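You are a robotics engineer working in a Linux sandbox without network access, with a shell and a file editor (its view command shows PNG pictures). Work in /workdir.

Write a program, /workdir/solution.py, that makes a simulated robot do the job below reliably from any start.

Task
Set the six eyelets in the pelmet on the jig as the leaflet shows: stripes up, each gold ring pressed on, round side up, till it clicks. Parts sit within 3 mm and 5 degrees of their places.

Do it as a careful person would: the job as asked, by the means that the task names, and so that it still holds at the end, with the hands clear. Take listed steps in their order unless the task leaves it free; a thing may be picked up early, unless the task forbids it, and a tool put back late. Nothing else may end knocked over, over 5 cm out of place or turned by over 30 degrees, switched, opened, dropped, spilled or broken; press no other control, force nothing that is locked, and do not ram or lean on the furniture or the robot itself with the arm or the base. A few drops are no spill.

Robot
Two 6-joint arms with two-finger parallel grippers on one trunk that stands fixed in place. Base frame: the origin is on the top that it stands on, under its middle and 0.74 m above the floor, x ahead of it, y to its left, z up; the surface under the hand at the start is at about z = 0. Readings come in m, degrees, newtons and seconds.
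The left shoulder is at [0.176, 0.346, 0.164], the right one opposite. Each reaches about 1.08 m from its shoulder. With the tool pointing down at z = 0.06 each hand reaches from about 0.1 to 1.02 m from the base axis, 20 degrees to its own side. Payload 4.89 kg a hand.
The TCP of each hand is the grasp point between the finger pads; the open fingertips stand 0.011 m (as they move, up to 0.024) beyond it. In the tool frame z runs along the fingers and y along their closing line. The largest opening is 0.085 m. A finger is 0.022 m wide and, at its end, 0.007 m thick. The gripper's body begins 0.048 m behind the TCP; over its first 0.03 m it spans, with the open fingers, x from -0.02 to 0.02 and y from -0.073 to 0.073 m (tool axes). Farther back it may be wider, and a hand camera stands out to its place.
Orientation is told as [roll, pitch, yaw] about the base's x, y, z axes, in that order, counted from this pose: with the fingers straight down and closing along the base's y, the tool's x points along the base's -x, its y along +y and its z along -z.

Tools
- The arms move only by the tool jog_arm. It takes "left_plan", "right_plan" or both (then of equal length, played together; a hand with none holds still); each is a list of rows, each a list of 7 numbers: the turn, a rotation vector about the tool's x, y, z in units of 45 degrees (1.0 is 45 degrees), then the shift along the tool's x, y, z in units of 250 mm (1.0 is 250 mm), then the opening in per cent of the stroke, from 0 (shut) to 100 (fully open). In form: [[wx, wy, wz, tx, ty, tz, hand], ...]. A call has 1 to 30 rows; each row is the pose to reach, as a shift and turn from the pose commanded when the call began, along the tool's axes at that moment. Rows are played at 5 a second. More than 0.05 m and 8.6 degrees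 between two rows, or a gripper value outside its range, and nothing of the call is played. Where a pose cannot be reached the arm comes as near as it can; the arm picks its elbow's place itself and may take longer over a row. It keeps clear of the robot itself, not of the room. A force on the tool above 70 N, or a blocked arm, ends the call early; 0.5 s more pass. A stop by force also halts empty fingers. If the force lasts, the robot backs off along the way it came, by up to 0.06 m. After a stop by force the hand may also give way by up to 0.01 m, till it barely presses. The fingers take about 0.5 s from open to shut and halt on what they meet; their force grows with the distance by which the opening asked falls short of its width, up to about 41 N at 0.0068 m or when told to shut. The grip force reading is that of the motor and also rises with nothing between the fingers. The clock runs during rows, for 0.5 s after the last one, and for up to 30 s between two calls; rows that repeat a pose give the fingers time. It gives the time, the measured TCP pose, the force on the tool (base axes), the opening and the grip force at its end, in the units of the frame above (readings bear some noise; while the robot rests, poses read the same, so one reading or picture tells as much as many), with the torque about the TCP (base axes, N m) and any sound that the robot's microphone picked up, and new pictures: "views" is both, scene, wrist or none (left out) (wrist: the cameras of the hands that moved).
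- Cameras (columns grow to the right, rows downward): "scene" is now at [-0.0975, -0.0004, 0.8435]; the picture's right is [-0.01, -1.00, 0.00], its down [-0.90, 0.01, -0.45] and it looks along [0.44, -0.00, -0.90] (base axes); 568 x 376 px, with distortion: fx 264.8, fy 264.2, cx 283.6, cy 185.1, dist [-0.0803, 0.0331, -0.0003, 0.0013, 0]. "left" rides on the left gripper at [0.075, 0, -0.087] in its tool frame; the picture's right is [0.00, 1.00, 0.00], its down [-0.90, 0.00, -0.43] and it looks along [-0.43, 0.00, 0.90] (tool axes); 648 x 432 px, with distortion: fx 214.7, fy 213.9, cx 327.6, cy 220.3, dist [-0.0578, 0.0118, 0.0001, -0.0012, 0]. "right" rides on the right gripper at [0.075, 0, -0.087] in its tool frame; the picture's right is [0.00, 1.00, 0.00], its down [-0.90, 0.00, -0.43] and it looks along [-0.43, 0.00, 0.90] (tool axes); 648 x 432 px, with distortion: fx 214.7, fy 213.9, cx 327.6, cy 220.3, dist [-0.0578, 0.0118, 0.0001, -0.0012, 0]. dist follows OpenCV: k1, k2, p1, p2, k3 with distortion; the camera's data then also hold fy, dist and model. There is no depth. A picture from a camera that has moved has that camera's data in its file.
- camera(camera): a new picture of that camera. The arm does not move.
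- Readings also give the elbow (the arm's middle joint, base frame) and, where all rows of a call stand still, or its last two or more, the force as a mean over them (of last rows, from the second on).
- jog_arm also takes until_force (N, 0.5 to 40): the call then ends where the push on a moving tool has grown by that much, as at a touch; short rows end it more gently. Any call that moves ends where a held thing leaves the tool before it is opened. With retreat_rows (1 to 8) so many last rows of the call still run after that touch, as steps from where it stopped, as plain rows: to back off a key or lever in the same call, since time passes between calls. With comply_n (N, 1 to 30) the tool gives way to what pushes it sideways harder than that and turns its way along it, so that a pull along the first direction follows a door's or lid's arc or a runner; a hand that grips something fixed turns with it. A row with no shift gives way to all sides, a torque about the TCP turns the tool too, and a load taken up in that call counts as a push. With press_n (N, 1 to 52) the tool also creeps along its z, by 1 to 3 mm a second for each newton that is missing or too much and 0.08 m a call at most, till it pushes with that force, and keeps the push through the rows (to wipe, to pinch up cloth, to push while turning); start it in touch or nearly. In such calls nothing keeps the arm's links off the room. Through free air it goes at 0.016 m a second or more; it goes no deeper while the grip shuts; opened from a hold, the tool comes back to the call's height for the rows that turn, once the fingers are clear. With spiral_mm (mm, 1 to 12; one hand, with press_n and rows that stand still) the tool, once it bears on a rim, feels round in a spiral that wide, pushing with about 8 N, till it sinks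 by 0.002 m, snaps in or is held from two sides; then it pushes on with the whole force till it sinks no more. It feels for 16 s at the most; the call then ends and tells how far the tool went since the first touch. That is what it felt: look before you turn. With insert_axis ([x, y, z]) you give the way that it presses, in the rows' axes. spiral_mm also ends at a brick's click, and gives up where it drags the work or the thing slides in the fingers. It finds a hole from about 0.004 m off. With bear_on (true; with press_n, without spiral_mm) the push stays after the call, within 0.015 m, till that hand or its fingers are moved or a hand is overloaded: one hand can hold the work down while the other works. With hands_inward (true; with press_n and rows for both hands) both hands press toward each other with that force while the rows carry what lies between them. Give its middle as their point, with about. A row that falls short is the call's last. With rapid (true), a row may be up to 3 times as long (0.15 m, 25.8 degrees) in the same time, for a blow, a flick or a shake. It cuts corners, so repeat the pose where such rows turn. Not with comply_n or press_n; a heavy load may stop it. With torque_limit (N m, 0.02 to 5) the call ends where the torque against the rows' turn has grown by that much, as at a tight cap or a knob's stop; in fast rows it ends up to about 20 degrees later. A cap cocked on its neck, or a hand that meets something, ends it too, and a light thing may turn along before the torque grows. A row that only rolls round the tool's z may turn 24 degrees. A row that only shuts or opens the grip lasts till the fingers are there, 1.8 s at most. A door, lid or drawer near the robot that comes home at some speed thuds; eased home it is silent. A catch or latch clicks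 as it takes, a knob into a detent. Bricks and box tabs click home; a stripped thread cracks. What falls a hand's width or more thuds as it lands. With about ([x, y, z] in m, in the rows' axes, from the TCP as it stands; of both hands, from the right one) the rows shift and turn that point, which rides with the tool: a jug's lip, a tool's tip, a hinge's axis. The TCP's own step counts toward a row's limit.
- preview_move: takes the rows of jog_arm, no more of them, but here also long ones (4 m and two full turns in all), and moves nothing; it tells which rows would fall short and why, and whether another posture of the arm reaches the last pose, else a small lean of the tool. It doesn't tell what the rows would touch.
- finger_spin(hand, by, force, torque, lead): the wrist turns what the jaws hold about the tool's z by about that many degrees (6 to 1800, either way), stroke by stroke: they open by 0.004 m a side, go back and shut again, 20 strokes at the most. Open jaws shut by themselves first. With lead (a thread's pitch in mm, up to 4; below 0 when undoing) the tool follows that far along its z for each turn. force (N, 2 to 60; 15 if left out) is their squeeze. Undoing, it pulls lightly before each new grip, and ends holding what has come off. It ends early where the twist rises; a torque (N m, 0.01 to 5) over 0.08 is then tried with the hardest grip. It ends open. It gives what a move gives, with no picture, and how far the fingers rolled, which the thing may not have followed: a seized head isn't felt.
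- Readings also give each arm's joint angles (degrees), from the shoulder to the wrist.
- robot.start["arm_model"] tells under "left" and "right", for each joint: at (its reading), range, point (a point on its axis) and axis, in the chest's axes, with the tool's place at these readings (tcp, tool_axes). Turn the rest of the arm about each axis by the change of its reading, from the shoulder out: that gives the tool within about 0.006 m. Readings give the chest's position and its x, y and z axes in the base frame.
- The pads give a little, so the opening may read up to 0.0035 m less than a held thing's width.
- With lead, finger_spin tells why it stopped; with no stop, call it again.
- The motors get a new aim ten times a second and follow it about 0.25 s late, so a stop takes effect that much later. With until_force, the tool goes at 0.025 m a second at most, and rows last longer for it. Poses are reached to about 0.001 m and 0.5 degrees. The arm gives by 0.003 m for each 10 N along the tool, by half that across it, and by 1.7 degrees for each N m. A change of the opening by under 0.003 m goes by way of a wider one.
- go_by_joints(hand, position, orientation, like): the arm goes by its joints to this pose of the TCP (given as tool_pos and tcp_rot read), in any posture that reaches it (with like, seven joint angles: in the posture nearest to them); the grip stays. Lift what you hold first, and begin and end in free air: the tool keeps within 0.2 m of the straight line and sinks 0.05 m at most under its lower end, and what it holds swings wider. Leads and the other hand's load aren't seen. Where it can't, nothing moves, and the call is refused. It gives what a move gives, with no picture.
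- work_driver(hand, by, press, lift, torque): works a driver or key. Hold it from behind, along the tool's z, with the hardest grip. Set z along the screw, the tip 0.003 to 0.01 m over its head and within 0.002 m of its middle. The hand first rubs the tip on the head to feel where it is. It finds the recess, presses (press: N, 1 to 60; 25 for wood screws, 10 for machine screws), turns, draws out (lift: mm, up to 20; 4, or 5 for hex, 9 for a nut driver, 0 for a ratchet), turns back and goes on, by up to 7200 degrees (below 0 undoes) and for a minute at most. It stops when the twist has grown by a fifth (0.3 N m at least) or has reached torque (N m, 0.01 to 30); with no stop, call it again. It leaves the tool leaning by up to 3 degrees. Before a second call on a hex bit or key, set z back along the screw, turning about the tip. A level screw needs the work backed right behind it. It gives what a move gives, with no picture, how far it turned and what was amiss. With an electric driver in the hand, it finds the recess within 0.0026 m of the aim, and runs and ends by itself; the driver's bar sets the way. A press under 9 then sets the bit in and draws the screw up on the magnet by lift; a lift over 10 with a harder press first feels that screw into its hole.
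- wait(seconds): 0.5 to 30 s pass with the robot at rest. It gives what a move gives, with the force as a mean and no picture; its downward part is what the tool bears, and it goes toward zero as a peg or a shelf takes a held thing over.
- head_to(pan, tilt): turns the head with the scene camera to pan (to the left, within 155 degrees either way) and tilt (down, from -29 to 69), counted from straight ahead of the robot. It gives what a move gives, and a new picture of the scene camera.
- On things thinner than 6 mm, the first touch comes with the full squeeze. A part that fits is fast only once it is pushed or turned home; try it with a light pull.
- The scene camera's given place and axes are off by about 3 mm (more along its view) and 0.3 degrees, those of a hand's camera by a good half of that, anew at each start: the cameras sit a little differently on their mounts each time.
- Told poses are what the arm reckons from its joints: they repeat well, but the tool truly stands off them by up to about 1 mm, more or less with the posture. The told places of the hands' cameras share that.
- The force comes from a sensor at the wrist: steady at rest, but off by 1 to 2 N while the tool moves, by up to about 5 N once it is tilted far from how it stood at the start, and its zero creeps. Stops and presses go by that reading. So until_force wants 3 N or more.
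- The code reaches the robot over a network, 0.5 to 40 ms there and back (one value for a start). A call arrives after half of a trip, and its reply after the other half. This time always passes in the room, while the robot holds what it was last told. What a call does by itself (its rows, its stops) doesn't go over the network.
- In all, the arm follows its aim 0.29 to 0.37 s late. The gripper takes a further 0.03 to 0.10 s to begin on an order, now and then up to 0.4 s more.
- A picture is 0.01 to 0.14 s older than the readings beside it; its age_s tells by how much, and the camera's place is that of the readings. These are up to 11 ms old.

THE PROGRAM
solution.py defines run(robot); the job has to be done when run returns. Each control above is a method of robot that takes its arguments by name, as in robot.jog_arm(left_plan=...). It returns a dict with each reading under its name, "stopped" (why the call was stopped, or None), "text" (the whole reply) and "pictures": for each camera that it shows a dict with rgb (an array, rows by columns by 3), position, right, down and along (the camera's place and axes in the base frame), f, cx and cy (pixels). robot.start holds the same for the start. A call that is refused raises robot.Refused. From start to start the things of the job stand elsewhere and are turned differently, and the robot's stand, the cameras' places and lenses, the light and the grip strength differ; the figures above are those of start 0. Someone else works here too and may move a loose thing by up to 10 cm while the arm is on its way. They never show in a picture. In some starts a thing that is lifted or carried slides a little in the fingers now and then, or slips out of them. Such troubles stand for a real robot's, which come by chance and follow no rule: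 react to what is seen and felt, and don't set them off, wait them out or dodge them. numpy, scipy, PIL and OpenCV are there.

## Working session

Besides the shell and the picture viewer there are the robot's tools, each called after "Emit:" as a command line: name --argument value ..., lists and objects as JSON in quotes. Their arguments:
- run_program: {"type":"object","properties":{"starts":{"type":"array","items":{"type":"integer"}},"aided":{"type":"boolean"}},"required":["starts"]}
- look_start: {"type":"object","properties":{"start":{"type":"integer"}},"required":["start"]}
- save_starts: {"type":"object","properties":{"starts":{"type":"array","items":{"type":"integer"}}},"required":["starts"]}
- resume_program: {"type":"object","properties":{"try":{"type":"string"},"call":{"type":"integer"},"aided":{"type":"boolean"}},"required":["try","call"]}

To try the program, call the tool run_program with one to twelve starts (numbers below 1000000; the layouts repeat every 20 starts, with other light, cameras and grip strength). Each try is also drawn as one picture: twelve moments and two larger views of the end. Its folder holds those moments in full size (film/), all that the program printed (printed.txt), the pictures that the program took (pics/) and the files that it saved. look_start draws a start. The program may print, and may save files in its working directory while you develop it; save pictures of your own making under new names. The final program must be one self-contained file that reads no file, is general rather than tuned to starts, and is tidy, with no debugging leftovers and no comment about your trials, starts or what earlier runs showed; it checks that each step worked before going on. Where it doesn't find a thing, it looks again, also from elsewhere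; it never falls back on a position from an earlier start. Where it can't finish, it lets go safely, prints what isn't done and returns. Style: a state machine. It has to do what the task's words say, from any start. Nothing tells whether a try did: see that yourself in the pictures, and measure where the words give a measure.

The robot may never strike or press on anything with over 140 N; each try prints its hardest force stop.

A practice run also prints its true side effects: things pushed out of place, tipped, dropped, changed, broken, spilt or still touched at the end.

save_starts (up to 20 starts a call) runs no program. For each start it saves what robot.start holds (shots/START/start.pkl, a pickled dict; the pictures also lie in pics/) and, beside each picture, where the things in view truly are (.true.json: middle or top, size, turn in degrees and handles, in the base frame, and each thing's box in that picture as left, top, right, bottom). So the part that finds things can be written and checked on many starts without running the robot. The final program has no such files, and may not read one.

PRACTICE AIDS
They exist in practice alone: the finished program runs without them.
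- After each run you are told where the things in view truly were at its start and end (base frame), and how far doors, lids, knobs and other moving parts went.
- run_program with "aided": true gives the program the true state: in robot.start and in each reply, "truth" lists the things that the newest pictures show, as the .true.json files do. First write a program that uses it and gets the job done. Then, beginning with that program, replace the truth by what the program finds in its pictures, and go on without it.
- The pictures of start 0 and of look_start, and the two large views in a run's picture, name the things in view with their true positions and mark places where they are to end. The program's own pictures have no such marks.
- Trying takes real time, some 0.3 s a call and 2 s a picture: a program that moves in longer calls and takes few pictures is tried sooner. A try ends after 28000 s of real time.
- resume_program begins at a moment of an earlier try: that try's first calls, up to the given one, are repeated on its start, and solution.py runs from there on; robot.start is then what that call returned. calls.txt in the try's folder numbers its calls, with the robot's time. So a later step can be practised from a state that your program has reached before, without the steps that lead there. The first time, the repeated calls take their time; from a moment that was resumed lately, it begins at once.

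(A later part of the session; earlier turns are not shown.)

```bash
cd /workdir; cat src/build.sh; wc -l src/*.py; cat src/p1.py
```

```text
#!/bin/bash
cd /workdir/src
if [ "$1" = final ]; then cat p1.py p2.py | grep -v "fit.last" > ../solution.py; else cat p1.py p2.py harness.py $2 > ../solution.py; fi
python -c "import ast;ast.parse(open('/workdir/solution.py').read())"
   20 src/f1.py
   21 src/f2.py
   27 src/f3.py
   19 src/f4.py
   56 src/harness.py
  411 src/p1.py
  706 src/p2.py
   15 src/x1.py
   14 src/x2.py
   27 src/x3.py
 1316 total
"""Sets the six eyelets of the pelmet on its jig.

As the leaflet shows: a grey collar into each pocket, the buckram strip over their barrels, the striped pelmet over
that, and a gold ring pressed on to each barrel till it clicks. Everything is found with the hand cameras.
Lengths are in metres and angles in degrees.
"""
import math
from dataclasses import dataclass
from enum import Enum, auto

import cv2
import numpy as np
from scipy import ndimage
from scipy.spatial.transform import Rotation

UP = np.array([0.0, 0.0, 1.0])
HOLE_Y = 0.07 * (np.arange(6) - 2.5)
ROW_ENDS = np.array([[0, HOLE_Y[0], 0], [0, HOLE_Y[-1], 0]])


def unit(v):
    return v / np.linalg.norm(v, axis=-1, keepdims=True)


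def turn(rotvec):
    return Rotation.from_rotvec(rotvec).as_matrix()


def rotation_vector(matrix):
    return Rotation.from_matrix(matrix).as_rotvec()


def ramp(x, lo, hi):
    """0 at lo, 1 at hi, linear between them."""
    return np.clip((x - lo) / (hi - lo), 0.0, 1.0)


def tool_axes(roll=0.0, pitch=0.0, yaw=0.0):
    return Rotation.from_euler("xyz", [roll, pitch, yaw], degrees=True).as_matrix() @ np.diag([-1.0, 1.0, -1.0])


def tip_length(opening):
    """How far the fingertips stand beyond the TCP at this opening."""
    return math.sqrt(0.0575 ** 2 - (opening / 2 - 0.0055) ** 2) - 0.033


@dataclass
class Pose:
    p: np.ndarray
    r: np.ndarray

    def __call__(self, local):
        return np.asarray(local) @ self.r.T + self.p

    def local(self, points):
        return (np.asarray(points) - self.p) @ self.r

    def __matmul__(self, other):
        return Pose(self(other.p), self.r @ other.r)

    def raised(self, height):
        return Pose(self.p + height * UP, self.r)

    def inverse(self):
        return Pose(-self.p @ self.r, self.r.T)

    def apart(self, other):
        """The level distance to another pose."""
        return float(np.linalg.norm((self.p - other.p)[:2]))

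    @property
    def yaw(self):
        return math.degrees(math.atan2(-self.r[0, 1], self.r[1, 1]))

    @property
    def tilt(self):
        return math.degrees(math.acos(min(1.0, self.r[2, 2])))


def flat(x, y, z, yaw=0.0):
    return Pose(np.array([x, y, z], float), turn(UP * math.radians(yaw)))


class View:
    """A hand camera's picture: where it was taken, and what each pixel is made of."""

    def __init__(self, picture, tool, opening, mount):
        self.rgb = cv2.GaussianBlur(np.asarray(picture["rgb"], np.float32), (0, 0), 0.6)
        axes = np.column_stack([picture["right"], picture["down"], picture["along"]])
        self.told = Pose(np.array(picture["position"], float), Rotation.from_matrix(axes).as_matrix())
        self.camera = self.told
        self.tool = tool
        self.focal = np.array([picture["f"], picture.get("fy", picture["f"])])
        self.middle = np.array([picture["cx"], picture["cy"]])
        self.dist = picture.get("dist", (0.0,) * 5)
        self.maps = self.materials()
        self.maps["clear"] = self.clear_of_hand(opening)
        self.camera = self.told @ mount

    def materials(self):
        red, green, blue = np.log(self.rgb + 4).transpose(2, 0, 1)
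        r, b = red - green, green - blue
        mat = (r < -0.1) & (b > 0.12)
        if mat.sum() > 5000:
            r, b = r - np.median(r[mat]) - 0.22, b - np.median(b[mat]) + 0.26
        light = self.rgb.mean(2)
        glare = np.percentile(light, 97)
        warm = ramp(r + 0.3 * ramp(light, 0.5 * glare, 0.8 * glare), -0.03, 0.28)
        neutral = ramp(b, -0.02, 0.04) * ramp(b, 0.32, 0.22) * ramp(r, -0.08, 0.0) * ramp(r, 0.42, 0.3)
        maps = {
            "blue": ramp(b, 0.05, -0.02),
            "wood": ramp(b, 0.16, 0.26) * ramp(b, 0.7, 0.55) * ramp(r, 0.0, 0.1) * ramp(r, 0.6, 0.45),
            "gold": np.maximum(ramp(b - 0.7 * r, 0.24, 0.38), ramp(b - 1.3 * r, 0.08, 0.16)) * ramp(r, -0.06, 0.02),
            "red": ramp(r - b, 0.15, 0.4),
            "grey": neutral * ramp(light, 0.95 * glare, 0.8 * glare),
            "white": neutral * ramp(light, 0.45 * glare, 0.6 * glare),
            "light": light,
            "yellowness": np.clip(b - r, -0.1, 0.45) * warm,
            "any": np.ones_like(light),
        }
        maps["cloth"] = np.clip(maps["red"] + maps["white"], 0, 1)
        return {name: m.astype(np.float32) for name, m in maps.items()}

    def clear_of_hand(self, opening):
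        """1 where the hand does not hide the view."""
        half, tip = opening / 2 - 0.001, tip_length(opening)
        sections = [(0.0115, half, half + 0.009, tip), (0.0115, half, half + 0.010, tip - 0.030),
                    (0.0115, half, half + 0.028, tip - 0.040), (0.017, 0.008, 0.064, -0.075),
                    (0.020, -0.020, 0.020, -0.052), (0.030, -0.030, 0.030, -0.080)]
        clear = np.ones(self.rgb.shape[:2], np.float32)
        for first in (0, 1, 2, 4):
            for side in (-1, 1):
                corners = [(sx * x, side * y, z) for x, y0, y1, z in sections[first:first + 2]
                           for sx in (-1, 1) for y in (y0, y1)]
                cv2.fillConvexPoly(clear, cv2.convexHull(self.project(self.tool(corners)).astype(np.int32)), 0)
        return clear

    def project(self, points):
        local = self.camera.local(points)
        xy = np.clip(local[..., :2] / np.maximum(local[..., 2:], 1e-3), -2.2, 2.2)
        x, y = xy[..., 0], xy[..., 1]
        k1, k2, p1, p2, k3 = self.dist
        r2 = x * x + y * y
        gain = 1 + r2 * (k1 + r2 * (k2 + r2 * k3))
        bent = np.stack([x * gain + 2 * p1 * x * y + p2 * (r2 + 2 * x * x),
                         y * gain + 2 * p2 * x * y + p1 * (r2 + 2 * y * y)], -1)
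        return (bent * self.focal + self.middle).astype(np.float32)

    def at(self, name, pixels):
        image = self.rgb if name == "rgb" else self.maps[name]
        return cv2.remap(image, pixels, None, cv2.INTER_LINEAR)


@dataclass
class Edge:
    """Points on a part's outline, in the part's frame."""
    points: np.ndarray      # point, height on the wall, xyz
    normals: np.ndarray     # away from the material
    inside: str = None      # what the material looks like (None: unlike what lies beyond)
    outside: str = None     # what lies beyond it (None: unlike the material)
    signal: str = "rgb"     # the picture in which the step is located


def round_edge(profile, centres=((0.0, 0.0),), hole=False, count=48, **looks):
    angle = np.linspace(0, 2 * np.pi, count, endpoint=False)
    out = np.stack([np.cos(angle), np.sin(angle), 0 * angle], 1)
    wall = np.stack([out * radius + UP * z for radius, z in profile], 1)
    points = np.concatenate([wall + [x, y, 0] for x, y in centres])
    return Edge(points, np.tile(-out if hole else out, (len(centres), 1)), **looks)


def straight_edge(start, end, count, **looks):
    """The material lies to the left of the way from start to end."""
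    points = np.linspace(start, end, count + 2)[1:-1]
    normal = unit(np.cross(np.subtract(end, start), UP))
    return Edge(points[:, None], np.tile(normal, (count, 1)), **looks)


def trace(view, edge, pose, span):
    """Look across the edge, up to span, for the step in the picture.

    Gives the points in sight, the way across, how far off the step lies, how sure it is, and a pixel's size.
    """
    walls, normals = pose(edge.points), edge.normals @ pose.r.T
    sight = walls[:, 0] - view.camera.p
    across = unit(np.cross(sight, np.cross(pose.r[:, 2], normals)))
    across *= np.sign(np.sum(across * normals, 1, keepdims=True))
    points = walls[np.arange(len(walls)), np.einsum("nkj,nj->nk", walls, across).argmax(1)]
    pixel = 1e-4 / np.maximum(np.linalg.norm(view.project(points + 1e-4 * across) - view.project(points), axis=1), 0.01)
    reach = int(np.clip(2 * span / np.median(pixel), 3, 40))
    steps = np.arange(-reach - 4, reach + 5) * 0.5
    pixels = view.project(points[:, None] + (steps * pixel[:, None])[..., None] * across[:, None])
    inside = view.at(edge.inside, pixels) if edge.inside else 1 - view.at(edge.outside, pixels)
    outside = view.at(edge.outside, pixels) if edge.outside else 1 - inside
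    signal = view.at(edge.signal, pixels)
    fall = signal[:, 2:-6] - signal[:, 6:-2]
    step = np.linalg.norm(fall, axis=2) if edge.signal == "rgb" else np.maximum(fall, 0)
    gate = inside[:, :-8] * outside[:, 8:]
    rows = np.arange(len(points))
    best = np.clip((step * gate).argmax(1), 1, 2 * reach - 1)
    for _ in range(2):
        best = np.clip(best + np.argmax([step[rows, best + k] for k in (-1, 0, 1)], 0) - 1, 1, 2 * reach - 1)
    before, peak, after = (step[rows, best + k] for k in (-1, 0, 1))
    fine = np.clip(0.5 * (before - after) / np.minimum(before - 2 * peak + after, -1e-6), -0.5, 0.5)
    offset = (best + fine - reach) * 0.5 * pixel
    sure = gate[rows, best] * (peak >= np.maximum(before, after)) * ramp(peak, 0, np.median(peak) / 2 + 1e-6)
    seen = view.at("clear", pixels)[:, reach:reach + 9].min(1) > 0.99
    return points[seen], across[seen], offset[seen], sure[seen], pixel[seen]


@dataclass
class Match:
    pose: Pose
    support: float      # share of the outline in sight that lies on steps in the pictures
    seen: float         # share of the outline that is in sight


def fit(views, edges, guess, slack, span=0.003, calibrate=False):
    """Move the guess until the edges lie on those in the views.

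    slack: how far it may be off in x, y, z (m) and about these axes (degrees).
    With calibrate, the camera's place on its mount is found too.
    """
    stiffness = 1 / np.array([*slack[:3], *np.radians(slack[3:]), *[0.002] * 3, *[0.004] * 3]) ** 2
    state, pose = np.zeros(12), guess
    free = 12 if calibrate else 6
    for reach in (span, span, span / 2, span / 3, 0.0, 0.0):
        rows, misses, sures = [], [], []
        for view in views:
            for edge in edges:
                points, across, offset, sure, pixel = trace(view, edge, pose, reach)
                cam = view.camera
                row = np.hstack([across, np.cross(points - pose.p, across),
                                 -across @ cam.r, -np.cross(points - cam.p, across) @ cam.r])
                rows.append(row[:, :free] / pixel[:, None])
                misses.append(offset / pixel)
                sures.append(sure)
        rows, misses, sures = np.concatenate(rows), np.concatenate(misses), np.concatenate(sures)
        change = np.zeros(free)
        for scale in (3.0, 1.5, 0.8, 0.5, 0.5):
            weight = sures / (1 + ((misses - rows @ change) / scale) ** 2)
            change = np.linalg.solve((rows.T * weight) @ rows + np.diag(stiffness[:free]),
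                                     (rows.T * weight) @ misses - (stiffness * state)[:free])
        state[:free] += change
        pose = Pose(guess.p + state[:3], turn(state[3:6]) @ guess.r)
        if calibrate:
            for view in views:
                view.camera = view.told @ Pose(state[6:9], turn(state[9:]))
    good = (sures > 0.25) & (np.abs(misses - rows @ change) < 0.9)
    total = len(views) * sum(len(edge.points) for edge in edges)
    fit.last = rows, misses - rows @ change, sures
    return Match(pose, good.sum() / max(len(good), 1), len(good) / total)


@dataclass
class Shape:
    """How a thing looks. Its frame lies in the middle of its underside; for a row of holes, on that row."""
    name: str
    edges: list
    material: str
    face: object        # (x, y, margin) -> whether that point lies on its top face, grown by the margin
    face_z: float
    radius: float
    yaws: tuple = (0.0,)


def annulus(inner, outer):
    return lambda x, y, margin: (np.hypot(x, y) < outer + margin) & (np.hypot(x, y) > inner - margin)


def holed_plate(near, far, half_length, hole):
    def face(x, y, margin):
        to_hole = np.hypot(x[..., None], y[..., None] - HOLE_Y).min(-1)
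        return (x > near - margin) & (x < far + margin) & (abs(y) < half_length + margin) & (to_hole > hole - margin)
    return face


def border(corners, z, counts, **looks):
    return [straight_edge((*a, z), (*b, z), count, **looks) for a, b, count in zip(corners, corners[1:], counts)]


def scallops(z):
    angle = np.radians(np.linspace(-50, 50, 11))
    arc = np.stack([-0.063 - 0.025 * np.cos(angle), 0.035 * np.sin(angle), z + 0 * angle], 1)
    normals = unit(np.stack([-np.cos(angle) / 0.025, np.sin(angle) / 0.035, 0 * angle], 1))
    points = np.concatenate([arc + [0, y, 0] for y in HOLE_Y])
    return Edge(points[:, None], np.tile(normals, (6, 1)), inside="cloth")


ROW = [(0.0, y) for y in HOLE_Y]
ANY_YAW = tuple(np.arange(-45.0, 46.0, 2.5))
POCKET_WALL = [(0.02285, 0.005), (0.0226, 0.0)]
POCKET = [round_edge(POCKET_WALL, hole=True, outside="wood")]
JIG = Shape("jig", [round_edge(POCKET_WALL, ROW, hole=True, count=36, outside="wood")],
            "blue", holed_plate(-0.035, 0.035, 0.23, 0.023), 0.005, 0.25, ANY_YAW)
BORE = dict(hole=True, inside="any", outside="any", signal="light")
BARREL = [round_edge([(0.01215, 0.0175)], **BORE)]
BARRELS = [round_edge([(0.01215, 0.0175)], ROW, count=36, **BORE)]
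FLANGE_WALL = [(0.02225, 0.0), (0.02225, 0.0063)]
FLANGE = [round_edge(FLANGE_WALL, inside="grey", outside="any")]
COLLAR = Shape("collar", [round_edge(FLANGE_WALL, inside="grey"), *BARREL], "grey", annulus(0.014, 0.022), 0.008, 0.035)
GOLD = dict(inside="gold", outside="any", signal="yellowness")
RING = Shape("ring", [round_edge([(0.0215, 0.0), (0.0218, 0.004), (0.0214, 0.007)], **GOLD),
                      round_edge([(0.0163, 0.0), (0.0155, 0.004), (0.0155, 0.007)], hole=True, **GOLD)],
             "gold", annulus(0.0155, 0.022), 0.005, 0.035)
SET_RINGS = [round_edge([(0.0215, 0.013), (0.0218, 0.017), (0.0214, 0.020)], ROW, count=36, **GOLD)]
STRIP = Shape("strip", [round_edge([(0.0157, 0.002), (0.0157, 0.001)], ROW, hole=True, count=30, inside="white"),
                        *border([(0.03, -0.208), (0.03, 0.208), (-0.03, 0.208), (-0.03, -0.208), (0.03, -0.208)],
                                0.0015, (50, 15, 50, 15), inside="white")],
              "white", holed_plate(-0.03, 0.03, 0.208, 0.0155), 0.002, 0.23, ANY_YAW)
PELMET = Shape("pelmet", [round_edge([(0.0155, 0.003), (0.0155, 0.002)], ROW, hole=True, count=30, inside="cloth"),
                          *border([(-0.06, -0.21), (0.033, -0.21), (0.033, 0.21), (-0.06, 0.21)],
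                                  0.0025, (15, 60, 15), inside="cloth"), scallops(0.0025)],
               "stripes", holed_plate(-0.08, 0.033, 0.21, 0.0155), 0.003, 0.245, ANY_YAW)

CELL = 0.003
BENCH = np.stack(np.meshgrid(np.arange(0.06, 0.66, CELL), np.arange(-0.72, 0.72, CELL), indexing="ij"), -1)


def search(view, shape, heights, least=0.3):
    """Poses on the bench at which the view looks like the shape, best first."""
    n = int(shape.radius / CELL)
    x, y = np.mgrid[-n:n + 1, -n:n + 1] * CELL
    layers = []
    for z in heights:
        pixels = view.project(np.dstack([BENCH, np.full(BENCH.shape[:2], z + shape.face_z)]))
        looks = view.at("red" if shape.material == "stripes" else shape.material, pixels)
        if shape.material == "stripes":
            looks = cv2.morphologyEx(looks, cv2.MORPH_CLOSE, np.ones((4, 4), np.uint8))
        layers.append(looks * view.at("clear", pixels))
    scores, labels = [], []
    for yaw in shape.yaws:
        c, s = math.cos(math.radians(yaw)), math.sin(math.radians(yaw))
        on, fringe, around = (shape.face(c * x + s * y, c * y - s * x, margin) for margin in (-0.001, 0.002, 0.012))
        around &= ~fringe
        kernel = (on / on.sum() - around / around.sum()).astype(np.float32)
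        for z, layer in zip(heights, layers):
            scores.append(cv2.filter2D(layer, -1, kernel, borderType=cv2.BORDER_CONSTANT))
            labels.append((z, yaw))
    best, which = np.max(scores, 0), np.argmax(scores, 0)
    peaks = np.argwhere((best == ndimage.maximum_filter(best, 11)) & (best > least))
    peaks = sorted(map(tuple, peaks), key=lambda cell: -best[cell])
    return [flat(*BENCH[cell], *labels[which[cell]]) for cell in peaks]


def along_sight(view, pose, z):
    """The pose slid along the line of sight to this height."""
    sight = pose.p - view.camera.p
    return Pose(view.camera.p + sight * (z - view.camera.p[2]) / sight[2], pose.r)


def fit_round(views, shape, guess):
    """A collar or a ring near the guess. It is taken to be tilted only where that fits clearly better."""
    def best(matches):
        return max(matches, key=lambda match: match.support)

    view, rim = views[-1], shape.edges[:1] if shape is COLLAR else shape.edges
    level, tilted = (0.01, 0.01, 0.005, 0.1, 0.1, 0.01), (0.01, 0.01, 0.006, 10, 10, 0.01)
    rims = [fit(views, rim, along_sight(view, flat(*guess.p), z), level, 0.005) for z in (0.004, 0.021, 0.034)]
    match = best(fit(views, shape.edges, rim.pose, level, 0.001) for rim in rims)
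    if match.support > (0.8 if shape is COLLAR else 0.68):
        return match
    seeds = [guess, match.pose] + [along_sight(view, flat(*guess.p), z) @ flat(0, 0, shape.face_z, azimuth)
                                   @ Pose(np.zeros(3), turn([tilt, 0, 0])) @ flat(0, 0, -shape.face_z)
                                   for z, tilt in ((0.012, 0.6), (0.03, 0.25)) for azimuth in range(0, 360, 45)]
    leaning = best(fit(views, shape.edges, seed, tilted, 0.004) for seed in seeds)
    leaning = fit(views, shape.edges, leaning.pose, tilted, 0.002)
    return leaning if leaning.support > max(match.support + 0.12, 0.6 if len(views) > 1 else 0.75) else match


def find_round(view, shape, least=0.65):
    """The collars or rings that the view shows, with at least this support."""
    found = []
    for guess in search(view, shape, (0.003, 0.027), least=0.45)[:14]:
        match = fit_round([view], shape, guess)
        pose = match.pose if match.pose.p[2] > 0 else along_sight(view, match.pose, 0.0)
        if match.support > least and match.seen > 0.6 and -0.006 < match.pose.p[2] < 0.055:
            if all(pose.apart(other) > 0.01 for other in found):
                found.append(pose)
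    return found


def refind_jig(view, jig):
    """The jig by its pockets, barrels or rings, if it has been pushed from this pose; else that pose."""
    guesses = [jig @ flat(x, y, 0) for x in (0, -0.006, 0.006) for y in (0, -0.006, 0.006, -0.012, 0.012)]
    guesses += [flat(*pose.p[:2], jig.p[2], pose.yaw) for shape, z in ((JIG, 0.0), (STRIP, 0.008), (PELMET, 0.01))
                for pose in search(view, shape, (jig.p[2] + z,))[:1]]
    slack = (0.01, 0.01, 0.0001, 0.01, 0.01, 2)
    match = max((fit([view], edges, guess, slack, 0.005) for edges in (JIG.edges, BARRELS, SET_RINGS)
                 for guess in guesses), key=lambda match: match.support * match.seen)
    moved = np.abs(match.pose(ROW_ENDS) - jig(ROW_ENDS)).max() > 0.0015
    return match.pose if moved and match.support > 0.4 else jig


def ridge(view, ring):
    """How strongly the light varies across a ring's band: its round side shines along a ridge, its flat side not."""
    band = round_edge([(radius, 0.0065) for radius in np.linspace(0.0165, 0.021, 10)])
    light = view.at("light", view.project(ring(band.points)))
    return float(np.median(light.std(1) / light.mean(1)))


def find_row(view, shape, heights):
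    """The jig, strip or pelmet, if the view shows it."""
    slack = (0.01, 0.01, 0.01, 5, 6, 3)
    tries = [fit([view], shape.edges, guess @ Pose(np.zeros(3), turn([0, pitch, 0])), slack, 0.006)
             for guess in search(view, shape, heights)[:3] for pitch in (0.0, -0.35, 0.35)]
    tries = [match for match in tries if match.support > 0.5 and match.seen > 0.6]
    if not tries:
        return None
    best = max(tries, key=lambda match: match.support * match.seen - 0.003 * match.pose.tilt)
    return fit([view], shape.edges, best.pose, slack).pose
```

```bash
cd /workdir; sed -n 1,420p src/p2.py
```

```text
class Setback(Exception):
    """A step did not work; it is begun again."""


class Hand:
    """One arm. Its rows are reckoned from the measured pose."""

    def __init__(self, robot, side, readings):
        self.robot, self.side, self.readings = robot, side, readings
        self.sign = 1 if side == "left" else -1
        self.base = np.add(readings["arm_model"][side]["point"][0], readings["chest position"])
        self.opening = self.width
        self.mount = flat(0, 0, 0)
        self.clicked = False    # a ring was heard to snap on
        self.popped = False     # one was heard to come off

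    @property
    def pose(self):
        return Pose(np.array(self.readings[self.side + "_tool_pos"], float),
                    tool_axes(*self.readings[self.side + "_tcp_rot"]))

    @property
    def width(self):
        return self.readings[self.side + "_grip_width"]

    @property
    def holds(self):
        """Whether something keeps the fingers apart."""
        return self.width > self.opening + 0.0015

    def rows(self, poses, step=0.04, swing=8.0):
        rows, start, back = [], flat(0, 0, 0), self.pose.inverse()
        for pose in poses:
            end = back @ pose
            twist = rotation_vector(start.r.T @ end.r)
            count = math.ceil(max(np.linalg.norm(end.p - start.p) / step, np.degrees(np.linalg.norm(twist)) / swing, 1))
            for share in np.arange(1, count + 1) / count:
                rows.append([*(rotation_vector(start.r @ turn(twist * share)) / (math.pi / 4)).tolist(),
                             *((start.p + (end.p - start.p) * share) / 0.25).tolist(),
                             float(min(100.0, 100 * self.opening / STROKE))])
            start = end
        return rows

    def play(self, rows, **options):
        reply = self.robot.jog_arm(**{self.side + "_plan": rows}, **options)
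        self.readings.update(reply)
        heard = " ".join(line for line in reply["text"].splitlines() if line.startswith("heard"))
        self.clicked = (self.clicked or "snap" in heard or "click" in heard) and "pop" not in heard
        self.popped |= "pop" in heard
        return reply

    def reaches(self, *poses):
        text = self.robot.preview_move(**{self.side + "_plan": self.rows(poses, 4.0, 360.0)})["text"]
        return "fall short" not in text

    def go(self, *poses, opening=None, rest=0, **options):
        """Move through free air."""
        if opening is not None:
            self.opening = opening
        if len(poses) > 1 and len(self.rows(poses)) + rest > 30:
            self.go(*poses[:-1])
            poses = poses[-1:]
        rows = self.rows(poses)
        reply = self.play(rows + rows[-1:] * min(rest, 30 - len(rows)), **options)
        if reply["stopped"]:
            raise Setback(f"the {self.side} hand was stopped: {reply['stopped']}")
        if np.linalg.norm(self.pose.p - poses[-1].p) > 0.012:
            raise Setback(f"the {self.side} hand fell short")
        return reply

    def look(self, *poses, opening=None):
        """Move, come to rest and take a picture."""
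        reply = self.go(*(poses or [self.pose]), opening=opening, rest=2, views="wrist")
        return View(reply["pictures"][self.side], self.pose, self.width, self.mount)

    def feel(self, *poses, force=4.0, step=0.003):
        """Move slowly till the tool bears on something; tells whether it did."""
        way = sum(np.linalg.norm(b.p - a.p) for a, b in zip([self.pose, *poses], poses))
        return bool(self.play(self.rows(poses, max(step, way / 24)), until_force=force)["stopped"])

    def grip(self, opening):
        self.opening = opening
        self.play(self.rows([self.pose] * 2))

    def withdraw(self):
        """Rise clear of the bench: straight up, or else on a slant that the arm can take."""
        pose = self.pose
        rise = max(0.005, 0.11 - pose.p[2])
        outward = 0.07 * unit((pose.p - self.base) * [1, 1, 0])
        shifts = [np.zeros(3)] + [flat(0, 0, 0, angle)(outward) for angle in (0, 60, -60, 120, -120, 180)]
        ways = [(pose.raised(min(rise, first)), Pose(pose.p + rise * UP + shift, pose.r))
                for first in (0.02, 0.005, 0.0) for shift in shifts]
        self.go(*next((way for way in ways if self.reaches(*way)), ways[0]))

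    def bring(self, held, goal, exact):
        """Bring the held thing down to the goal; exact: in its turn too.

        The arm ignores very small orders, so each correction rides on a step downward.
        """
        for gain, height in ((1.0, 0.004), (0.6, 0.002), (0.4, 0.0)):
            now = self.pose @ held
            twist = rotation_vector(goal.r @ now.r.T) * exact
            place = np.append((now.p + gain * (goal.p - now.p))[:2], goal.p[2] + height)
            self.go(Pose(place, turn(gain * twist) @ now.r) @ held.inverse())


@dataclass
class Round:
    """How a collar or a ring is handled."""
    shape: Shape
    outline: list       # the edges by which it is measured in the fingers
    side: str           # the hand that it lies nearer to
    width: float        # across which it is gripped
    opening: float
    pinch_z: float      # the pads' lowest corner over its underside
    entry_z: float      # its underside over the pocket's floor, as it begins to go in
    seat_z: float       # the same when it is home
    push: float         # N


@dataclass
class Sheet:
    """How the strip or the pelmet is handled."""
    shape: Shape
    side: str
    seat_z: float


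COLLARS = Round(COLLAR, FLANGE, "left", 0.0295, 0.039, 0.0078, 0.005, 0.0, 4.0)
RINGS = Round(RING, RING.edges, "right", 0.044, 0.056, 0.0015, 0.0185, 0.013, 8.0)
SHEETS = Sheet(STRIP, "left", 0.008), Sheet(PELMET, "right", 0.010)

STROKE = 0.085
JIG_Z = 0.020           # the pockets' floor over the bench
BARREL_Z = 0.0185       # a collar's height
RING_HEIGHT = 0.008
SQUEEZE = 0.011         # closing by so much more than a part's width gives the full grip
TRAVEL_Z = 0.048        # clears all that lies on the bench
BEHIND_JIG = 0.15       # so far from the pockets, toward the robot, the bench is free
BRIDGE = 0.039          # of a sheet between two holes, by which it is gripped
BRIDGE_OPEN, BRIDGE_SHUT = 0.054, 0.0355
BRIDGE_BITE = 0.0035    # the fingertips reach so far below the sheet
TRIES = 8


def stance(x, y, z, lean=0.0, heading=0.0):
    """A tool pose; with a lean, the wrist stands out from the fingertips toward the heading."""
    return Pose(np.array([x, y, z], float), tool_axes(0.0, lean, heading))


def pinch(part, lean, heading):
    """The tool's pose in the frame of the collar or ring that it grips."""
    axes = tool_axes(0.0, lean, heading)
    beyond = 0.011 * (1 - min(lean, 30) / 39)
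    corner = flat(0, 0, part.pinch_z, heading)([beyond, 0, 0])
    return Pose(corner + 0.011 * axes[:, 0] - tip_length(part.width) * axes[:, 2], axes)


def upright(pose):
    """The pose of a round thing, with no turn about its own axis and no tilt that is too slight to be sure of."""
    axis = np.cross(UP, pose.r[:, 2])
    return Pose(pose.p, turn(unit(axis) * math.radians(pose.tilt)) if pose.tilt > 3.5 else np.eye(3))


def clear_of_room(tool):
    """Whether hand, camera and wrist keep off the side walls, the leaflet and all that lies on the bench."""
    body = tool([[x, y, -0.048] for x in (-0.02, 0.02) for y in (-0.073, 0.073)] + [[0.1, 0, -0.07]])
    return body[:, 2].min() > 0.03 and all(abs(y) < 0.58 and (abs(y) > 0.35 or x < 0.44 + 0.3 * z)
                                           for x, y, z in tool([[0, 0, -0.07], [0, 0, -0.15], [0, 0, -0.23]]))


class State(Enum):
    MAKE_ROOM = auto()
    FIND_JIG = auto()
    CHECK_JIG = auto()
    NEXT_STEP = auto()
    CHECK_POCKET = auto()
    CHECK_BARREL = auto()
    FIND_PART = auto()
    PICK_PART = auto()
    SET_PART = auto()
    PRESS_RING = auto()
    CHECK_ROW = auto()
    CHECK_SHEET = auto()
    FIND_SHEET = auto()
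    PICK_SHEET = auto()
    LAY_SHEET = auto()
    SLIDE_SHEET = auto()
    RECOVER = auto()
    LEAVE = auto()
    END = auto()


class Job:
    """The state machine: each state is the method of its name, which returns the next state."""

    def __init__(self, robot):
        readings = dict(robot.start)
        self.hands = {side: Hand(robot, side, readings) for side in ("left", "right")}
        self.hand = self.hands["left"]
        self.steps = ([(COLLARS, hole) for hole in (0, 1, 2, 3, 4, 5, None)] + [(sheet, None) for sheet in SHEETS]
                      + [(RINGS, hole) for hole in (5, 4, 3, 2, 1, 0, None)])
        self.jig = {}           # per hand, as that hand's camera measures it
        self.view = None        # the newest picture of the hand at work
        self.goal = None        # the pocket's floor, or the row of them, where the part in hand belongs
        self.found = None       # where that part lies
        self.held = None        # its pose in the tool's frame
        self.spare = None       # the tool's pose over a free place to put it down
        self.put_down = 0       # how often that was needed
        self.others = []        # where its fellows lie
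        self.failed = []        # where the fingers closed in vain; there they feel deeper next time
        self.lean, self.heading = 30.0, 0.0
        self.shine = 0.18       # the strongest ridge of light seen on a ring
        self.pressed = set()    # the holes whose ring has clicked
        self.tries = {}

    def run(self):
        state = State.MAKE_ROOM
        while state is not State.END:
            try:
                state = getattr(self, state.name.lower())()
            except (Setback, self.hand.robot.Refused) as setback:
                print(f"{self.describe(self.step)}: {setback}")
                if state is State.LEAVE:
                    break
                state = State.RECOVER if self.attempt("setback") <= 2 * TRIES else State.LEAVE
        if self.steps:
            print("Not done:", ", ".join(map(self.describe, self.steps)))

    # Helpers

    @property
    def step(self):
        return self.steps[0] if self.steps else None

    @property
    def part(self):
        return self.step[0]

    @staticmethod
    def describe(step):
        if step is None:
            return "leaving"
        part, hole = step
        if hole is not None:
            return f"{part.shape.name} {hole + 1}"
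        return part.shape.name if isinstance(part, Sheet) else f"check of the {part.shape.name}s"

    def attempt(self, what):
        """Count one more attempt at this within the current step."""
        self.tries[self.describe(self.step), what] = self.count(what) + 1
        return self.count(what)

    def count(self, what):
        return self.tries.get((self.describe(self.step), what), 0)

    def look(self, *poses, opening=None):
        self.view = self.hand.look(*poses, opening=opening)
        return self.view

    def park(self, hand):
        place = stance(0.40, 0.40 * hand.sign, 0.22)
        if np.linalg.norm(hand.pose.p - place.p) > 0.01:
            hand.go(hand.pose.raised(max(0.0, 0.12 - hand.pose.p[2])), place)

    def use(self, side):
        if self.hand.side != side:
            self.park(self.hand)
            self.hand, self.view = self.hands[side], None

    def site(self, hole):
        return Pose(self.jig[self.hand.side]([0, HOLE_Y[hole], 0]), np.eye(3))

    def over(self, place, grasp):
        """The tool's pose for the grasp, raised till the fingertips clear everything."""
        return (place @ grasp).raised(max(TRAVEL_Z - place.p[2] - self.part.pinch_z, 0.022) + 0.004)

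    def look_at_site(self):
        self.use(self.part.side)
        site = self.site(self.step[1])
        return site, self.look(self.over(site.raised(self.part.seat_z), pinch(self.part, 30, -30 * self.hand.sign)),
                               opening=0.06)

    def look_at_row(self):
        return self.look(self.jig[self.hand.side] @ stance(0.05, 0, 0.09, 30), opening=STROKE)

    def step_done(self):
        self.steps.pop(0)
        self.failed = []
        return State.NEXT_STEP

    def let_go(self):
        """Put down what the hand still holds, open it and rise."""
        hand, spare = self.hand, self.spare
        hand.grip(hand.opening)
        if self.held is not None and hand.holds:
            self.spare = None
            self.put_down += 1
            if spare:
                height = max(TRAVEL_Z + 0.01 - (hand.pose @ self.held).p[2], 0.005)
                hand.go(hand.pose.raised(height), Pose(np.append(spare.p[:2], hand.pose.p[2] + height), spare.r))
            hand.feel(hand.pose.raised(-(hand.pose @ self.held).p[2] - 0.002))
        self.held = None
        if hand.holds:
            hand.grip(hand.width + 0.014)
        hand.withdraw()

    # Getting ready

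    def make_room(self):
        for hand in (self.hands["right"], self.hands["left"]):
            x, y, z = hand.pose.p
            hand.go(stance(min(x, 0.40), y, max(z, 0.29)))
            self.park(hand)
        return State.FIND_JIG

    def find_jig(self):
        """Find the jig with each hand, and from several views of it how the camera sits on that hand."""
        for side in ("right", "left"):
            if side in self.jig:
                continue
            self.use(side)
            sign = self.hand.sign
            for place in (stance(0.33, 0, 0.12, 30), stance(0.33, 0.1 * sign, 0.2, 30), stance(0.38, 0, 0.2, 15)):
                jig = find_row(self.look(place, opening=STROKE), JIG, (JIG_Z,))
                if jig:
                    break
            else:
                raise Setback("the jig is not in sight")
            jig = flat(*along_sight(self.view, jig, JIG_Z).p, jig.yaw)
            views = [self.view] + [self.look(jig @ place) for place in (
                stance(0.03, 0.08 * sign, 0.06, 30, -30 * sign), stance(0.0, -0.04 * sign, 0.075, 10, -70 * sign),
                stance(0.0, 0.04 * sign, 0.075, 0, 70 * sign), stance(0.0, 0.0, 0.075))]
            match = fit(views, JIG.edges, jig, (0.01, 0.01, 0.0003, 0.01, 0.01, 3), 0.005, calibrate=True)
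            if match.support < 0.6:
                raise Setback("the views of the jig do not agree")
            self.jig[side] = match.pose
            self.hand.mount = self.view.told.inverse() @ self.view.camera
        return State.NEXT_STEP

    def doubt_jig(self):
        """A pocket or barrel is not seen in its place: whether to check the jig, which is done once for each fetch."""
        return self.attempt(("doubt", self.count("fetch"))) == 1

    def check_jig(self):
        jig = self.jig[self.hand.side]
        shift = refind_jig(self.look_at_row(), jig) @ jig.inverse()
        self.jig = {side: shift @ pose for side, pose in self.jig.items()}
        return State.NEXT_STEP

    def next_step(self):
        if len(self.jig) < 2:
            return State.FIND_JIG
        if not self.steps:
            return State.LEAVE
        if isinstance(self.part, Sheet):
            return State.CHECK_SHEET
        if self.step[1] is None:
            return State.CHECK_ROW
        return State.CHECK_POCKET if self.part is COLLARS else State.CHECK_BARREL

    # Collars and rings

    @staticmethod
    def collar_in(view, site):
        """Whether a collar sits down in this pocket."""
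        collar = fit([view], COLLAR.edges, site, (0.003, 0.003, 0.003, 8, 8, 0.01), 0.004)
        return (collar.support > 0.75 and along_sight(view, collar.pose, site.p[2]).apart(site) < 0.0025
                and collar.pose.tilt < 3 and collar.pose.p[2] < site.p[2] + 0.0015)

    def check_pocket(self):
        site, view = self.look_at_site()
        if self.collar_in(view, site):
            return self.step_done()
        pocket = fit([view], POCKET, site, (0.002, 0.002, 0.0001, 0.01, 0.01, 0.01), 0.002)
        if pocket.support <= 0.75 and self.doubt_jig():
            return State.CHECK_JIG
        self.goal = pocket.pose if pocket.support > 0.75 else site
        return State.FIND_PART

    @staticmethod
    def ring_on(view, site):
        """Whether a ring lies round this barrel."""
        seat = site.raised(RINGS.seat_z)
        ring = fit([view], RING.edges, seat, (0.003, 0.003, 0.002, 0.1, 0.1, 0.01), 0.004)
        return ring.support > 0.6 and along_sight(view, ring.pose, seat.p[2]).apart(site) < 0.003

    def check_barrel(self):
        site, view = self.look_at_site()
        seen, heard = self.ring_on(view, site), self.step[1] in self.pressed
        if seen and heard:
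            return self.step_done()
        barrel = fit([view], BARREL, site, (0.002, 0.002, 0.0001, 0.01, 0.01, 0.01), 0.002)
        in_place = barrel.support > 0.7 and barrel.pose.apart(site) < 0.002
        if not in_place and self.doubt_jig():
            return State.CHECK_JIG
        self.goal = barrel.pose if in_place else site
        return State.PRESS_RING if seen or heard else State.FIND_PART

    def loose_parts(self, view, least=0.65):
        self.others = find_round(view, self.part.shape, least)
        taken = [self.site(hole).raised(self.part.seat_z) for hole in range(6) if hole != self.step[1]]
        return [pose for pose in self.others
                if all(along_sight(view, pose, site.p[2]).apart(site) > 0.009 for site in taken)]

    def find_part(self):
        """Take a part that has come down on or behind the jig first, or else the nearest from the tray."""
        if self.attempt("fetch") > TRIES:
            return State.LEAVE
        sign, jig = self.hand.sign, self.jig[self.hand.side]
        loose = [pose for pose in self.loose_parts(self.view) if pose.p[2] > 0.014 or jig.local(pose.p)[0] < -0.11]
        lookouts = [stance(0.34, 0.34 * sign, 0.11, 30), stance(0.33, 0.0, 0.14, 30),
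                    stance(0.46, 0.40 * sign, 0.16, 20), stance(0.33, 0.50 * sign, 0.13, 30),
                    stance(0.30, 0.20 * sign, 0.12, 35, -30 * sign), stance(0.38, 0.12 * sign, 0.16, 10),
                    stance(0.38, -0.10 * sign, 0.16, 10), stance(0.30, -0.12 * sign, 0.12, 35, -30 * sign)]
        while not loose and lookouts:
            loose = self.loose_parts(self.look(lookouts.pop(0)))
        if not loose:
```

```bash
cd /workdir; sed -n 421,1000p src/p2.py
```

```text
            raise Setback("none is in sight")
        self.found = upright(min(loose, key=self.goal.apart))
        return State.PICK_PART

    def choose_grasp(self):
        """The way to grip that suits the arm best and keeps the fingers off what lies beside the part."""
        hand, part, jig = self.hand, self.part, self.jig[self.hand.side]
        away = self.found.p - hand.base
        natural = float(np.clip(math.degrees(math.atan2(away[1], away[0])), -40, 40))
        easiest = tool_axes(0.0, 30, natural)
        others = [other.p for other in self.others if other.apart(self.found) > 0.01]
        choices = []
        for lean in (30, 40, 15, 0, 50):
            for heading in natural + np.arange(-90, 91, 15):
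                grasp = pinch(part, lean, heading)
                tool = self.found @ grasp
                if abs(heading) > 95 or not clear_of_room(tool):
                    continue
                tips = tool([[x, side * (part.opening / 2 + y), tip_length(part.opening)]
                             for x in (-0.011, 0.0, 0.011) for y in (0.0, 0.008) for side in (-1, 1)])
                crowded = sum(max(0.0, part.width / 2 + 0.003 - np.linalg.norm((tips - p)[:, :2], axis=1).min())
                              for p in others)
                x, y, z = jig.local(tips).T
                top = np.where(x > 0.032, 0.018, np.where(x > -0.037, 0.004, -0.001))
                crowded += 0.002 * np.sum((x > -0.098) & (x < 0.048) & (abs(y) < 0.234) & (z < top))
                tried = self.count((lean, round(heading / 30)))
                awkward = abs(lean - 30) + np.degrees(np.linalg.norm(rotation_vector(easiest.T @ tool.r)))
                choices.append((awkward + 2e4 * crowded + 70 * tried, lean, heading, grasp))
        for _, lean, heading, grasp in sorted(choices, key=lambda choice: choice[0])[:12]:
            if hand.reaches(self.over(self.found, grasp), self.found @ grasp):
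                self.lean, self.heading = lean, heading
                return grasp
        raise Setback("it is out of reach")

    def hover(self):
        """Stand over the part till it is seen there as it was before; gives the grasp. A tilt takes two views."""
        part, earlier = self.part, self.view
        for _ in range(5):
            grasp, before = self.choose_grasp(), self.found
            view = self.look(self.over(before, grasp), opening=part.width + 0.021)
            self.found = upright(fit_round([earlier, view], part.shape, before).pose)
            if not self.found.tilt:
                loose = self.loose_parts(view, 0.5)
                if not loose:
                    raise self.missed("it is no longer where it was seen")
                self.found = upright(min(loose, key=before.apart))
            if self.found.apart(before) > 0.006:
                earlier = view
            elif self.found.r[:, 2] @ before.r[:, 2] > math.cos(math.radians(12)):
                return grasp
        raise self.missed("it does not lie still")

    def pick_part(self):
        hand, part = self.hand, self.part
        grasp = self.hover()
        if part is RINGS and not self.round_side_up():
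            raise self.missed("it lies round side down")
        tool = self.found @ grasp
        hand.opening = part.opening
        deeper = 0.004 * (sum(self.found.apart(place) < 0.008 for place in self.failed) % 4)
        if hand.feel(tool.raised(0.02), tool.raised(-deeper), force=5.0, step=0.005):
            if hand.pose.p[2] > tool.p[2] + 0.0035:
                raise self.missed("the fingers met something on the way down")
            hand.go(hand.pose.raised(0.0012))
            self.found = self.found.raised(min(0.0, hand.pose.p[2] - tool.p[2]))
        held = hand.pose.inverse() @ self.found
        hand.grip(part.width - SQUEEZE)
        if abs(hand.width - part.width) > 0.003:
            hand.grip(part.opening)
            self.failed.append(self.found)
            raise self.missed("the fingers did not close on it")
        self.held = Pose(held.p * [1, 0, 1], held.r)
        aside = 0.06 * (self.put_down % 3) * hand.sign
        self.spare = self.jig[hand.side] @ stance(-BEHIND_JIG, aside, 0, self.lean, -30 * hand.sign)
        return State.SET_PART

    def round_side_up(self):
        shine = ridge(self.view, self.found)
        self.shine = max(self.shine, shine)
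        return shine > 0.45 * self.shine

    def missed(self, why):
        """The setback of a grasp that failed; another one is preferred from now on."""
        self.attempt((self.lean, round(self.heading / 30)))
        return Setback(why)

    def see_held(self, *poses):
        """Move, then measure how the collar or ring sits in the fingers."""
        hand, part = self.hand, self.part
        view = self.look(*poses)
        guess = hand.pose @ self.held
        match = max((fit([view], part.outline, guess.raised(-sunk), (0.004, 0.004, 0.003, 0.3, 0.3, 0.01), 0.005)
                     for sunk in (0.0, 0.004, 0.008)), key=lambda match: match.support)
        if abs(hand.width - part.width) > 0.003 or match.support < 0.45:
            raise Setback("it is no longer in the fingers")
        self.held = hand.pose.inverse() @ match.pose

    def set_part(self):
        hand, part = self.hand, self.part
        lifted = hand.pose.raised(max(TRAVEL_Z - self.found.p[2], 0.008))
        axes = tool_axes(0.0, self.lean, -30 * hand.sign)
        above = Pose(np.append(self.goal.p[:2], max(TRAVEL_Z, self.found.p[2] + 0.008)) - axes @ self.held.p, axes)
        hand.clicked = False
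        self.see_held(lifted, above)
        for dither in ((0, 0), (0.0007, 0), (-0.0007, 0), (0, 0.0007), (0, -0.0007)):
            goal = self.goal @ flat(*dither, 0)
            hand.bring(self.held, goal.raised(part.entry_z + 0.0025), exact=False)
            hand.feel(hand.pose.raised(part.seat_z - part.entry_z - 0.007), force=part.push)
            left = (hand.pose @ self.held).p[2] - goal.p[2] - part.seat_z
            if hand.clicked or left < 0.0028 or abs(hand.width - part.width) > 0.003:
                break
            self.see_held(hand.pose.raised(0.006))
        else:
            raise Setback("it does not go in")
        if part is RINGS and not hand.clicked and abs(hand.width - part.width) < 0.003:
            hand.feel(hand.pose.raised(-0.008), force=15.0, step=0.002)
        hand.grip(part.opening)
        self.held = None
        hand.go(hand.pose.raised(0.025))
        if part is RINGS and hand.clicked:
            self.pressed.add(self.step[1])
        return State.NEXT_STEP

    def press_ring(self):
        """Press on the ring with both fingertips; how deep they get tells whether it is home."""
        hand, hole, opening = self.hand, self.step[1], 0.031
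        presses = self.attempt("press")
        if presses > TRIES:
            return State.LEAVE
        heading = (0, -45, 45)[presses % 3] * hand.sign
        home = self.goal @ stance(0, 0, RINGS.seat_z + RING_HEIGHT + tip_length(opening), 0, heading)
        hand.go(home.raised(0.02), opening=opening)
        hand.bring(flat(0, 0, 0), home.raised(0.010), exact=False)
        hand.clicked = False
        touched = hand.feel(home.raised(-0.014), force=min(30.0, 10.0 + 5 * presses), step=0.002)
        hand.go(hand.pose.raised(0.006))
        touched = touched and hand.feel(hand.pose.raised(-0.012), step=0.002)
        high = hand.pose.p[2] - home.p[2]
        hand.go(hand.pose.raised(0.025))
        if hand.clicked or (touched and abs(high) < 0.0013):
            self.pressed.add(hole)
            return self.step_done()
        if touched and 0 < high < 0.003:
            raise Setback("it does not click")
        self.pressed.discard(hole)
        return State.FIND_PART

    def check_row(self):
        """Look along the finished row; each place that is in doubt is seen to again, and after a pop all of them."""
        part = self.part
        self.use(part.side)
        if self.hand.popped:
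            self.hand.popped = False
            self.pressed.clear()
            self.steps[:0] = [(part, hole) for hole in range(6)]
            return State.NEXT_STEP
        view = self.look_at_row()
        in_place = self.collar_in if part is COLLARS else self.ring_on
        self.steps[1:1] = [(part, hole) for hole in range(6) if not in_place(view, self.site(hole))]
        return self.step_done()

    # The strip and the pelmet

    def lies_home(self, view, sheet):
        jig = self.jig[self.hand.side]
        match = fit([view], sheet.shape.edges[1:], jig.raised(sheet.seat_z), (0.003, 0.003, 0.004, 1, 0.1, 1), 0.004)
        ends = jig.local(match.pose(ROW_ENDS))
        return (match.support > 0.55 and ends[:, 2].max() < sheet.seat_z + 0.0035
                and np.abs(ends - ROW_ENDS)[:, :2].max() < 0.003)

    def check_sheet(self):
        self.use(self.part.side)
        jig = self.jig[self.hand.side]
        view = self.look(jig @ stance(0, 0, 0.085), opening=BRIDGE_OPEN)
        if self.lies_home(view, self.part):
            return self.step_done()
        row = fit([view], BARRELS, jig, (0.002, 0.002, 0.0003, 0.01, 0.01, 0.5), 0.002)
        if row.support <= 0.6 and self.doubt_jig():
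            return State.CHECK_JIG
        self.goal = row.pose if row.support > 0.6 else jig
        return State.FIND_SHEET

    def find_sheet(self):
        if self.attempt("fetch") > 2 * TRIES:
            return State.LEAVE
        sign = self.hand.sign
        lookouts = [stance(0.39, 0.25 * sign, 0.15), stance(0.30, 0.05 * sign, 0.17), stance(0.37, 0.0, 0.10),
                    stance(0.42, 0.36 * sign, 0.22, 10), stance(0.37, 0.12 * sign, 0.22, 10),
                    stance(0.34, 0.30 * sign, 0.20, 25)]
        self.found = find_row(self.view, self.part.shape, (0.03, 0.04))
        if self.found and self.on_barrels():
            return State.SLIDE_SHEET
        for place in lookouts:
            self.found = find_row(self.look(place), self.part.shape, (0.002, 0.024, 0.04))
            if self.found:
                return State.SLIDE_SHEET if self.on_barrels() else State.PICK_SHEET
        raise Setback("it is not in sight")

    def on_barrels(self):
        """Whether the sheet lies where barrels or the fence would be in the way of fingers in its holes."""
        x, y, z = self.goal.local(self.found.p)
        return -0.03 < x < 0.056 and abs(y) < 0.2 and z > 0.006

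    def pick_sheet(self):
        """Put a finger into each of two holes and close them lightly on the bridge between."""
        hand, shape = self.hand, self.part.shape
        bridge = (0.0, 0.07, -0.07)[self.count("blocked") % 3] * hand.sign
        grasp = stance(0, bridge, tip_length(BRIDGE) - BRIDGE_BITE)
        for _ in range(5):
            before = self.found
            self.found = find_row(self.look((before @ grasp).raised(0.04)), shape, (before.p[2],))
            if not self.found:
                raise Setback("it is no longer where it was seen")
            if self.found.tilt < 2:
                self.found = flat(*self.found.p, self.found.yaw)
            if self.found.apart(before) < 0.003 and abs(self.found.yaw - before.yaw) < 1:
                break
        else:
            raise Setback("it does not lie still")
        tool = self.found @ grasp
        hand.bring(flat(0, 0, 0), tool @ flat(0, 0, -0.012), exact=True)
        blocked = hand.feel(hand.pose @ flat(0, 0, hand.pose.local(tool.p)[2]))
        if not blocked:
            tool = hand.pose
            hand.grip(BRIDGE_SHUT)
        if blocked or hand.pose.p[2] > tool.p[2] + 0.0013:
            self.attempt("blocked")
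            raise Setback("something is in the way of the fingers")
        if not hand.holds or hand.width > BRIDGE + 0.003:
            raise Setback("the fingers did not close on it")
        self.held = tool.inverse() @ self.found
        self.spare = self.found @ grasp if self.found.tilt < 2 else None
        return State.LAY_SHEET

    def lay_sheet(self):
        """Carry the sheet beside the jig and then across, hold its holes just over the barrels, and let it settle."""
        hand, shape = self.hand, self.part.shape
        height = max(TRAVEL_Z + 0.004, self.found.p[2] + 0.012 + 0.09 * math.sin(math.radians(self.found.tilt)))
        above = self.goal.raised(height - self.goal.p[2])
        beside = above @ flat(min(self.goal.local(self.found.p)[0], 0.15), 0, 0)
        ways = [hand.pose.raised(height - self.found.p[2]), beside @ self.held.inverse(), above @ self.held.inverse()]
        for _ in range(4):
            view = self.look(*ways)
            guess = hand.pose @ self.held
            match = fit([view], shape.edges, guess, (0.005, 0.003, 0.004, 3, 2, 3), 0.006)
            if match.support < 0.45 or not hand.holds:
                raise Setback("it is no longer in the fingers")
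            self.held = hand.pose.inverse() @ match.pose
            if not ways and np.abs(match.pose(ROW_ENDS) - self.goal(ROW_ENDS))[:, :2].max() < 0.0008:
                break
            hand.bring(self.held, self.goal.raised(BARREL_Z + BRIDGE_BITE + 0.003), exact=True)
            ways = []
        hand.feel(hand.pose.raised(-0.007))
        hand.grip(BRIDGE_OPEN)
        self.held = None
        hand.go(hand.pose.raised(0.03))
        return State.NEXT_STEP

    def slide_sheet(self):
        """The sheet has come down on top of the barrels: slide it under two fingertips till it drops over them."""
        hand, opening = self.hand, 0.063
        sheet = flat(*self.found.p[:2], self.goal.p[2] + BARREL_Z, self.found.yaw)
        touch = sheet @ stance(0, 0.035 * hand.sign, tip_length(opening) + 0.002)
        hand.go(touch.raised(0.03), touch.raised(0.012), opening=opening)
        if hand.feel(touch.raised(-0.004)):
            home = flat(*self.goal.p[:2], sheet.p[2], self.goal.yaw)
            start, end = hand.pose, home @ sheet.inverse() @ hand.pose
            beyond = Pose(end.p + 0.0015 * unit(end.p - start.p), end.r)
            hand.play(hand.rows([start] * 3 + [beyond] * 2, 0.003)[:30], press_n=6)
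        hand.play(hand.rows([hand.pose.raised(0.03)]))
        return State.NEXT_STEP

    # The end

    def recover(self):
        self.let_go()
        return State.NEXT_STEP

    def leave(self):
        self.let_go()
        self.park(self.hand)
        return State.END


def run(robot):
    Job(robot).run()
```

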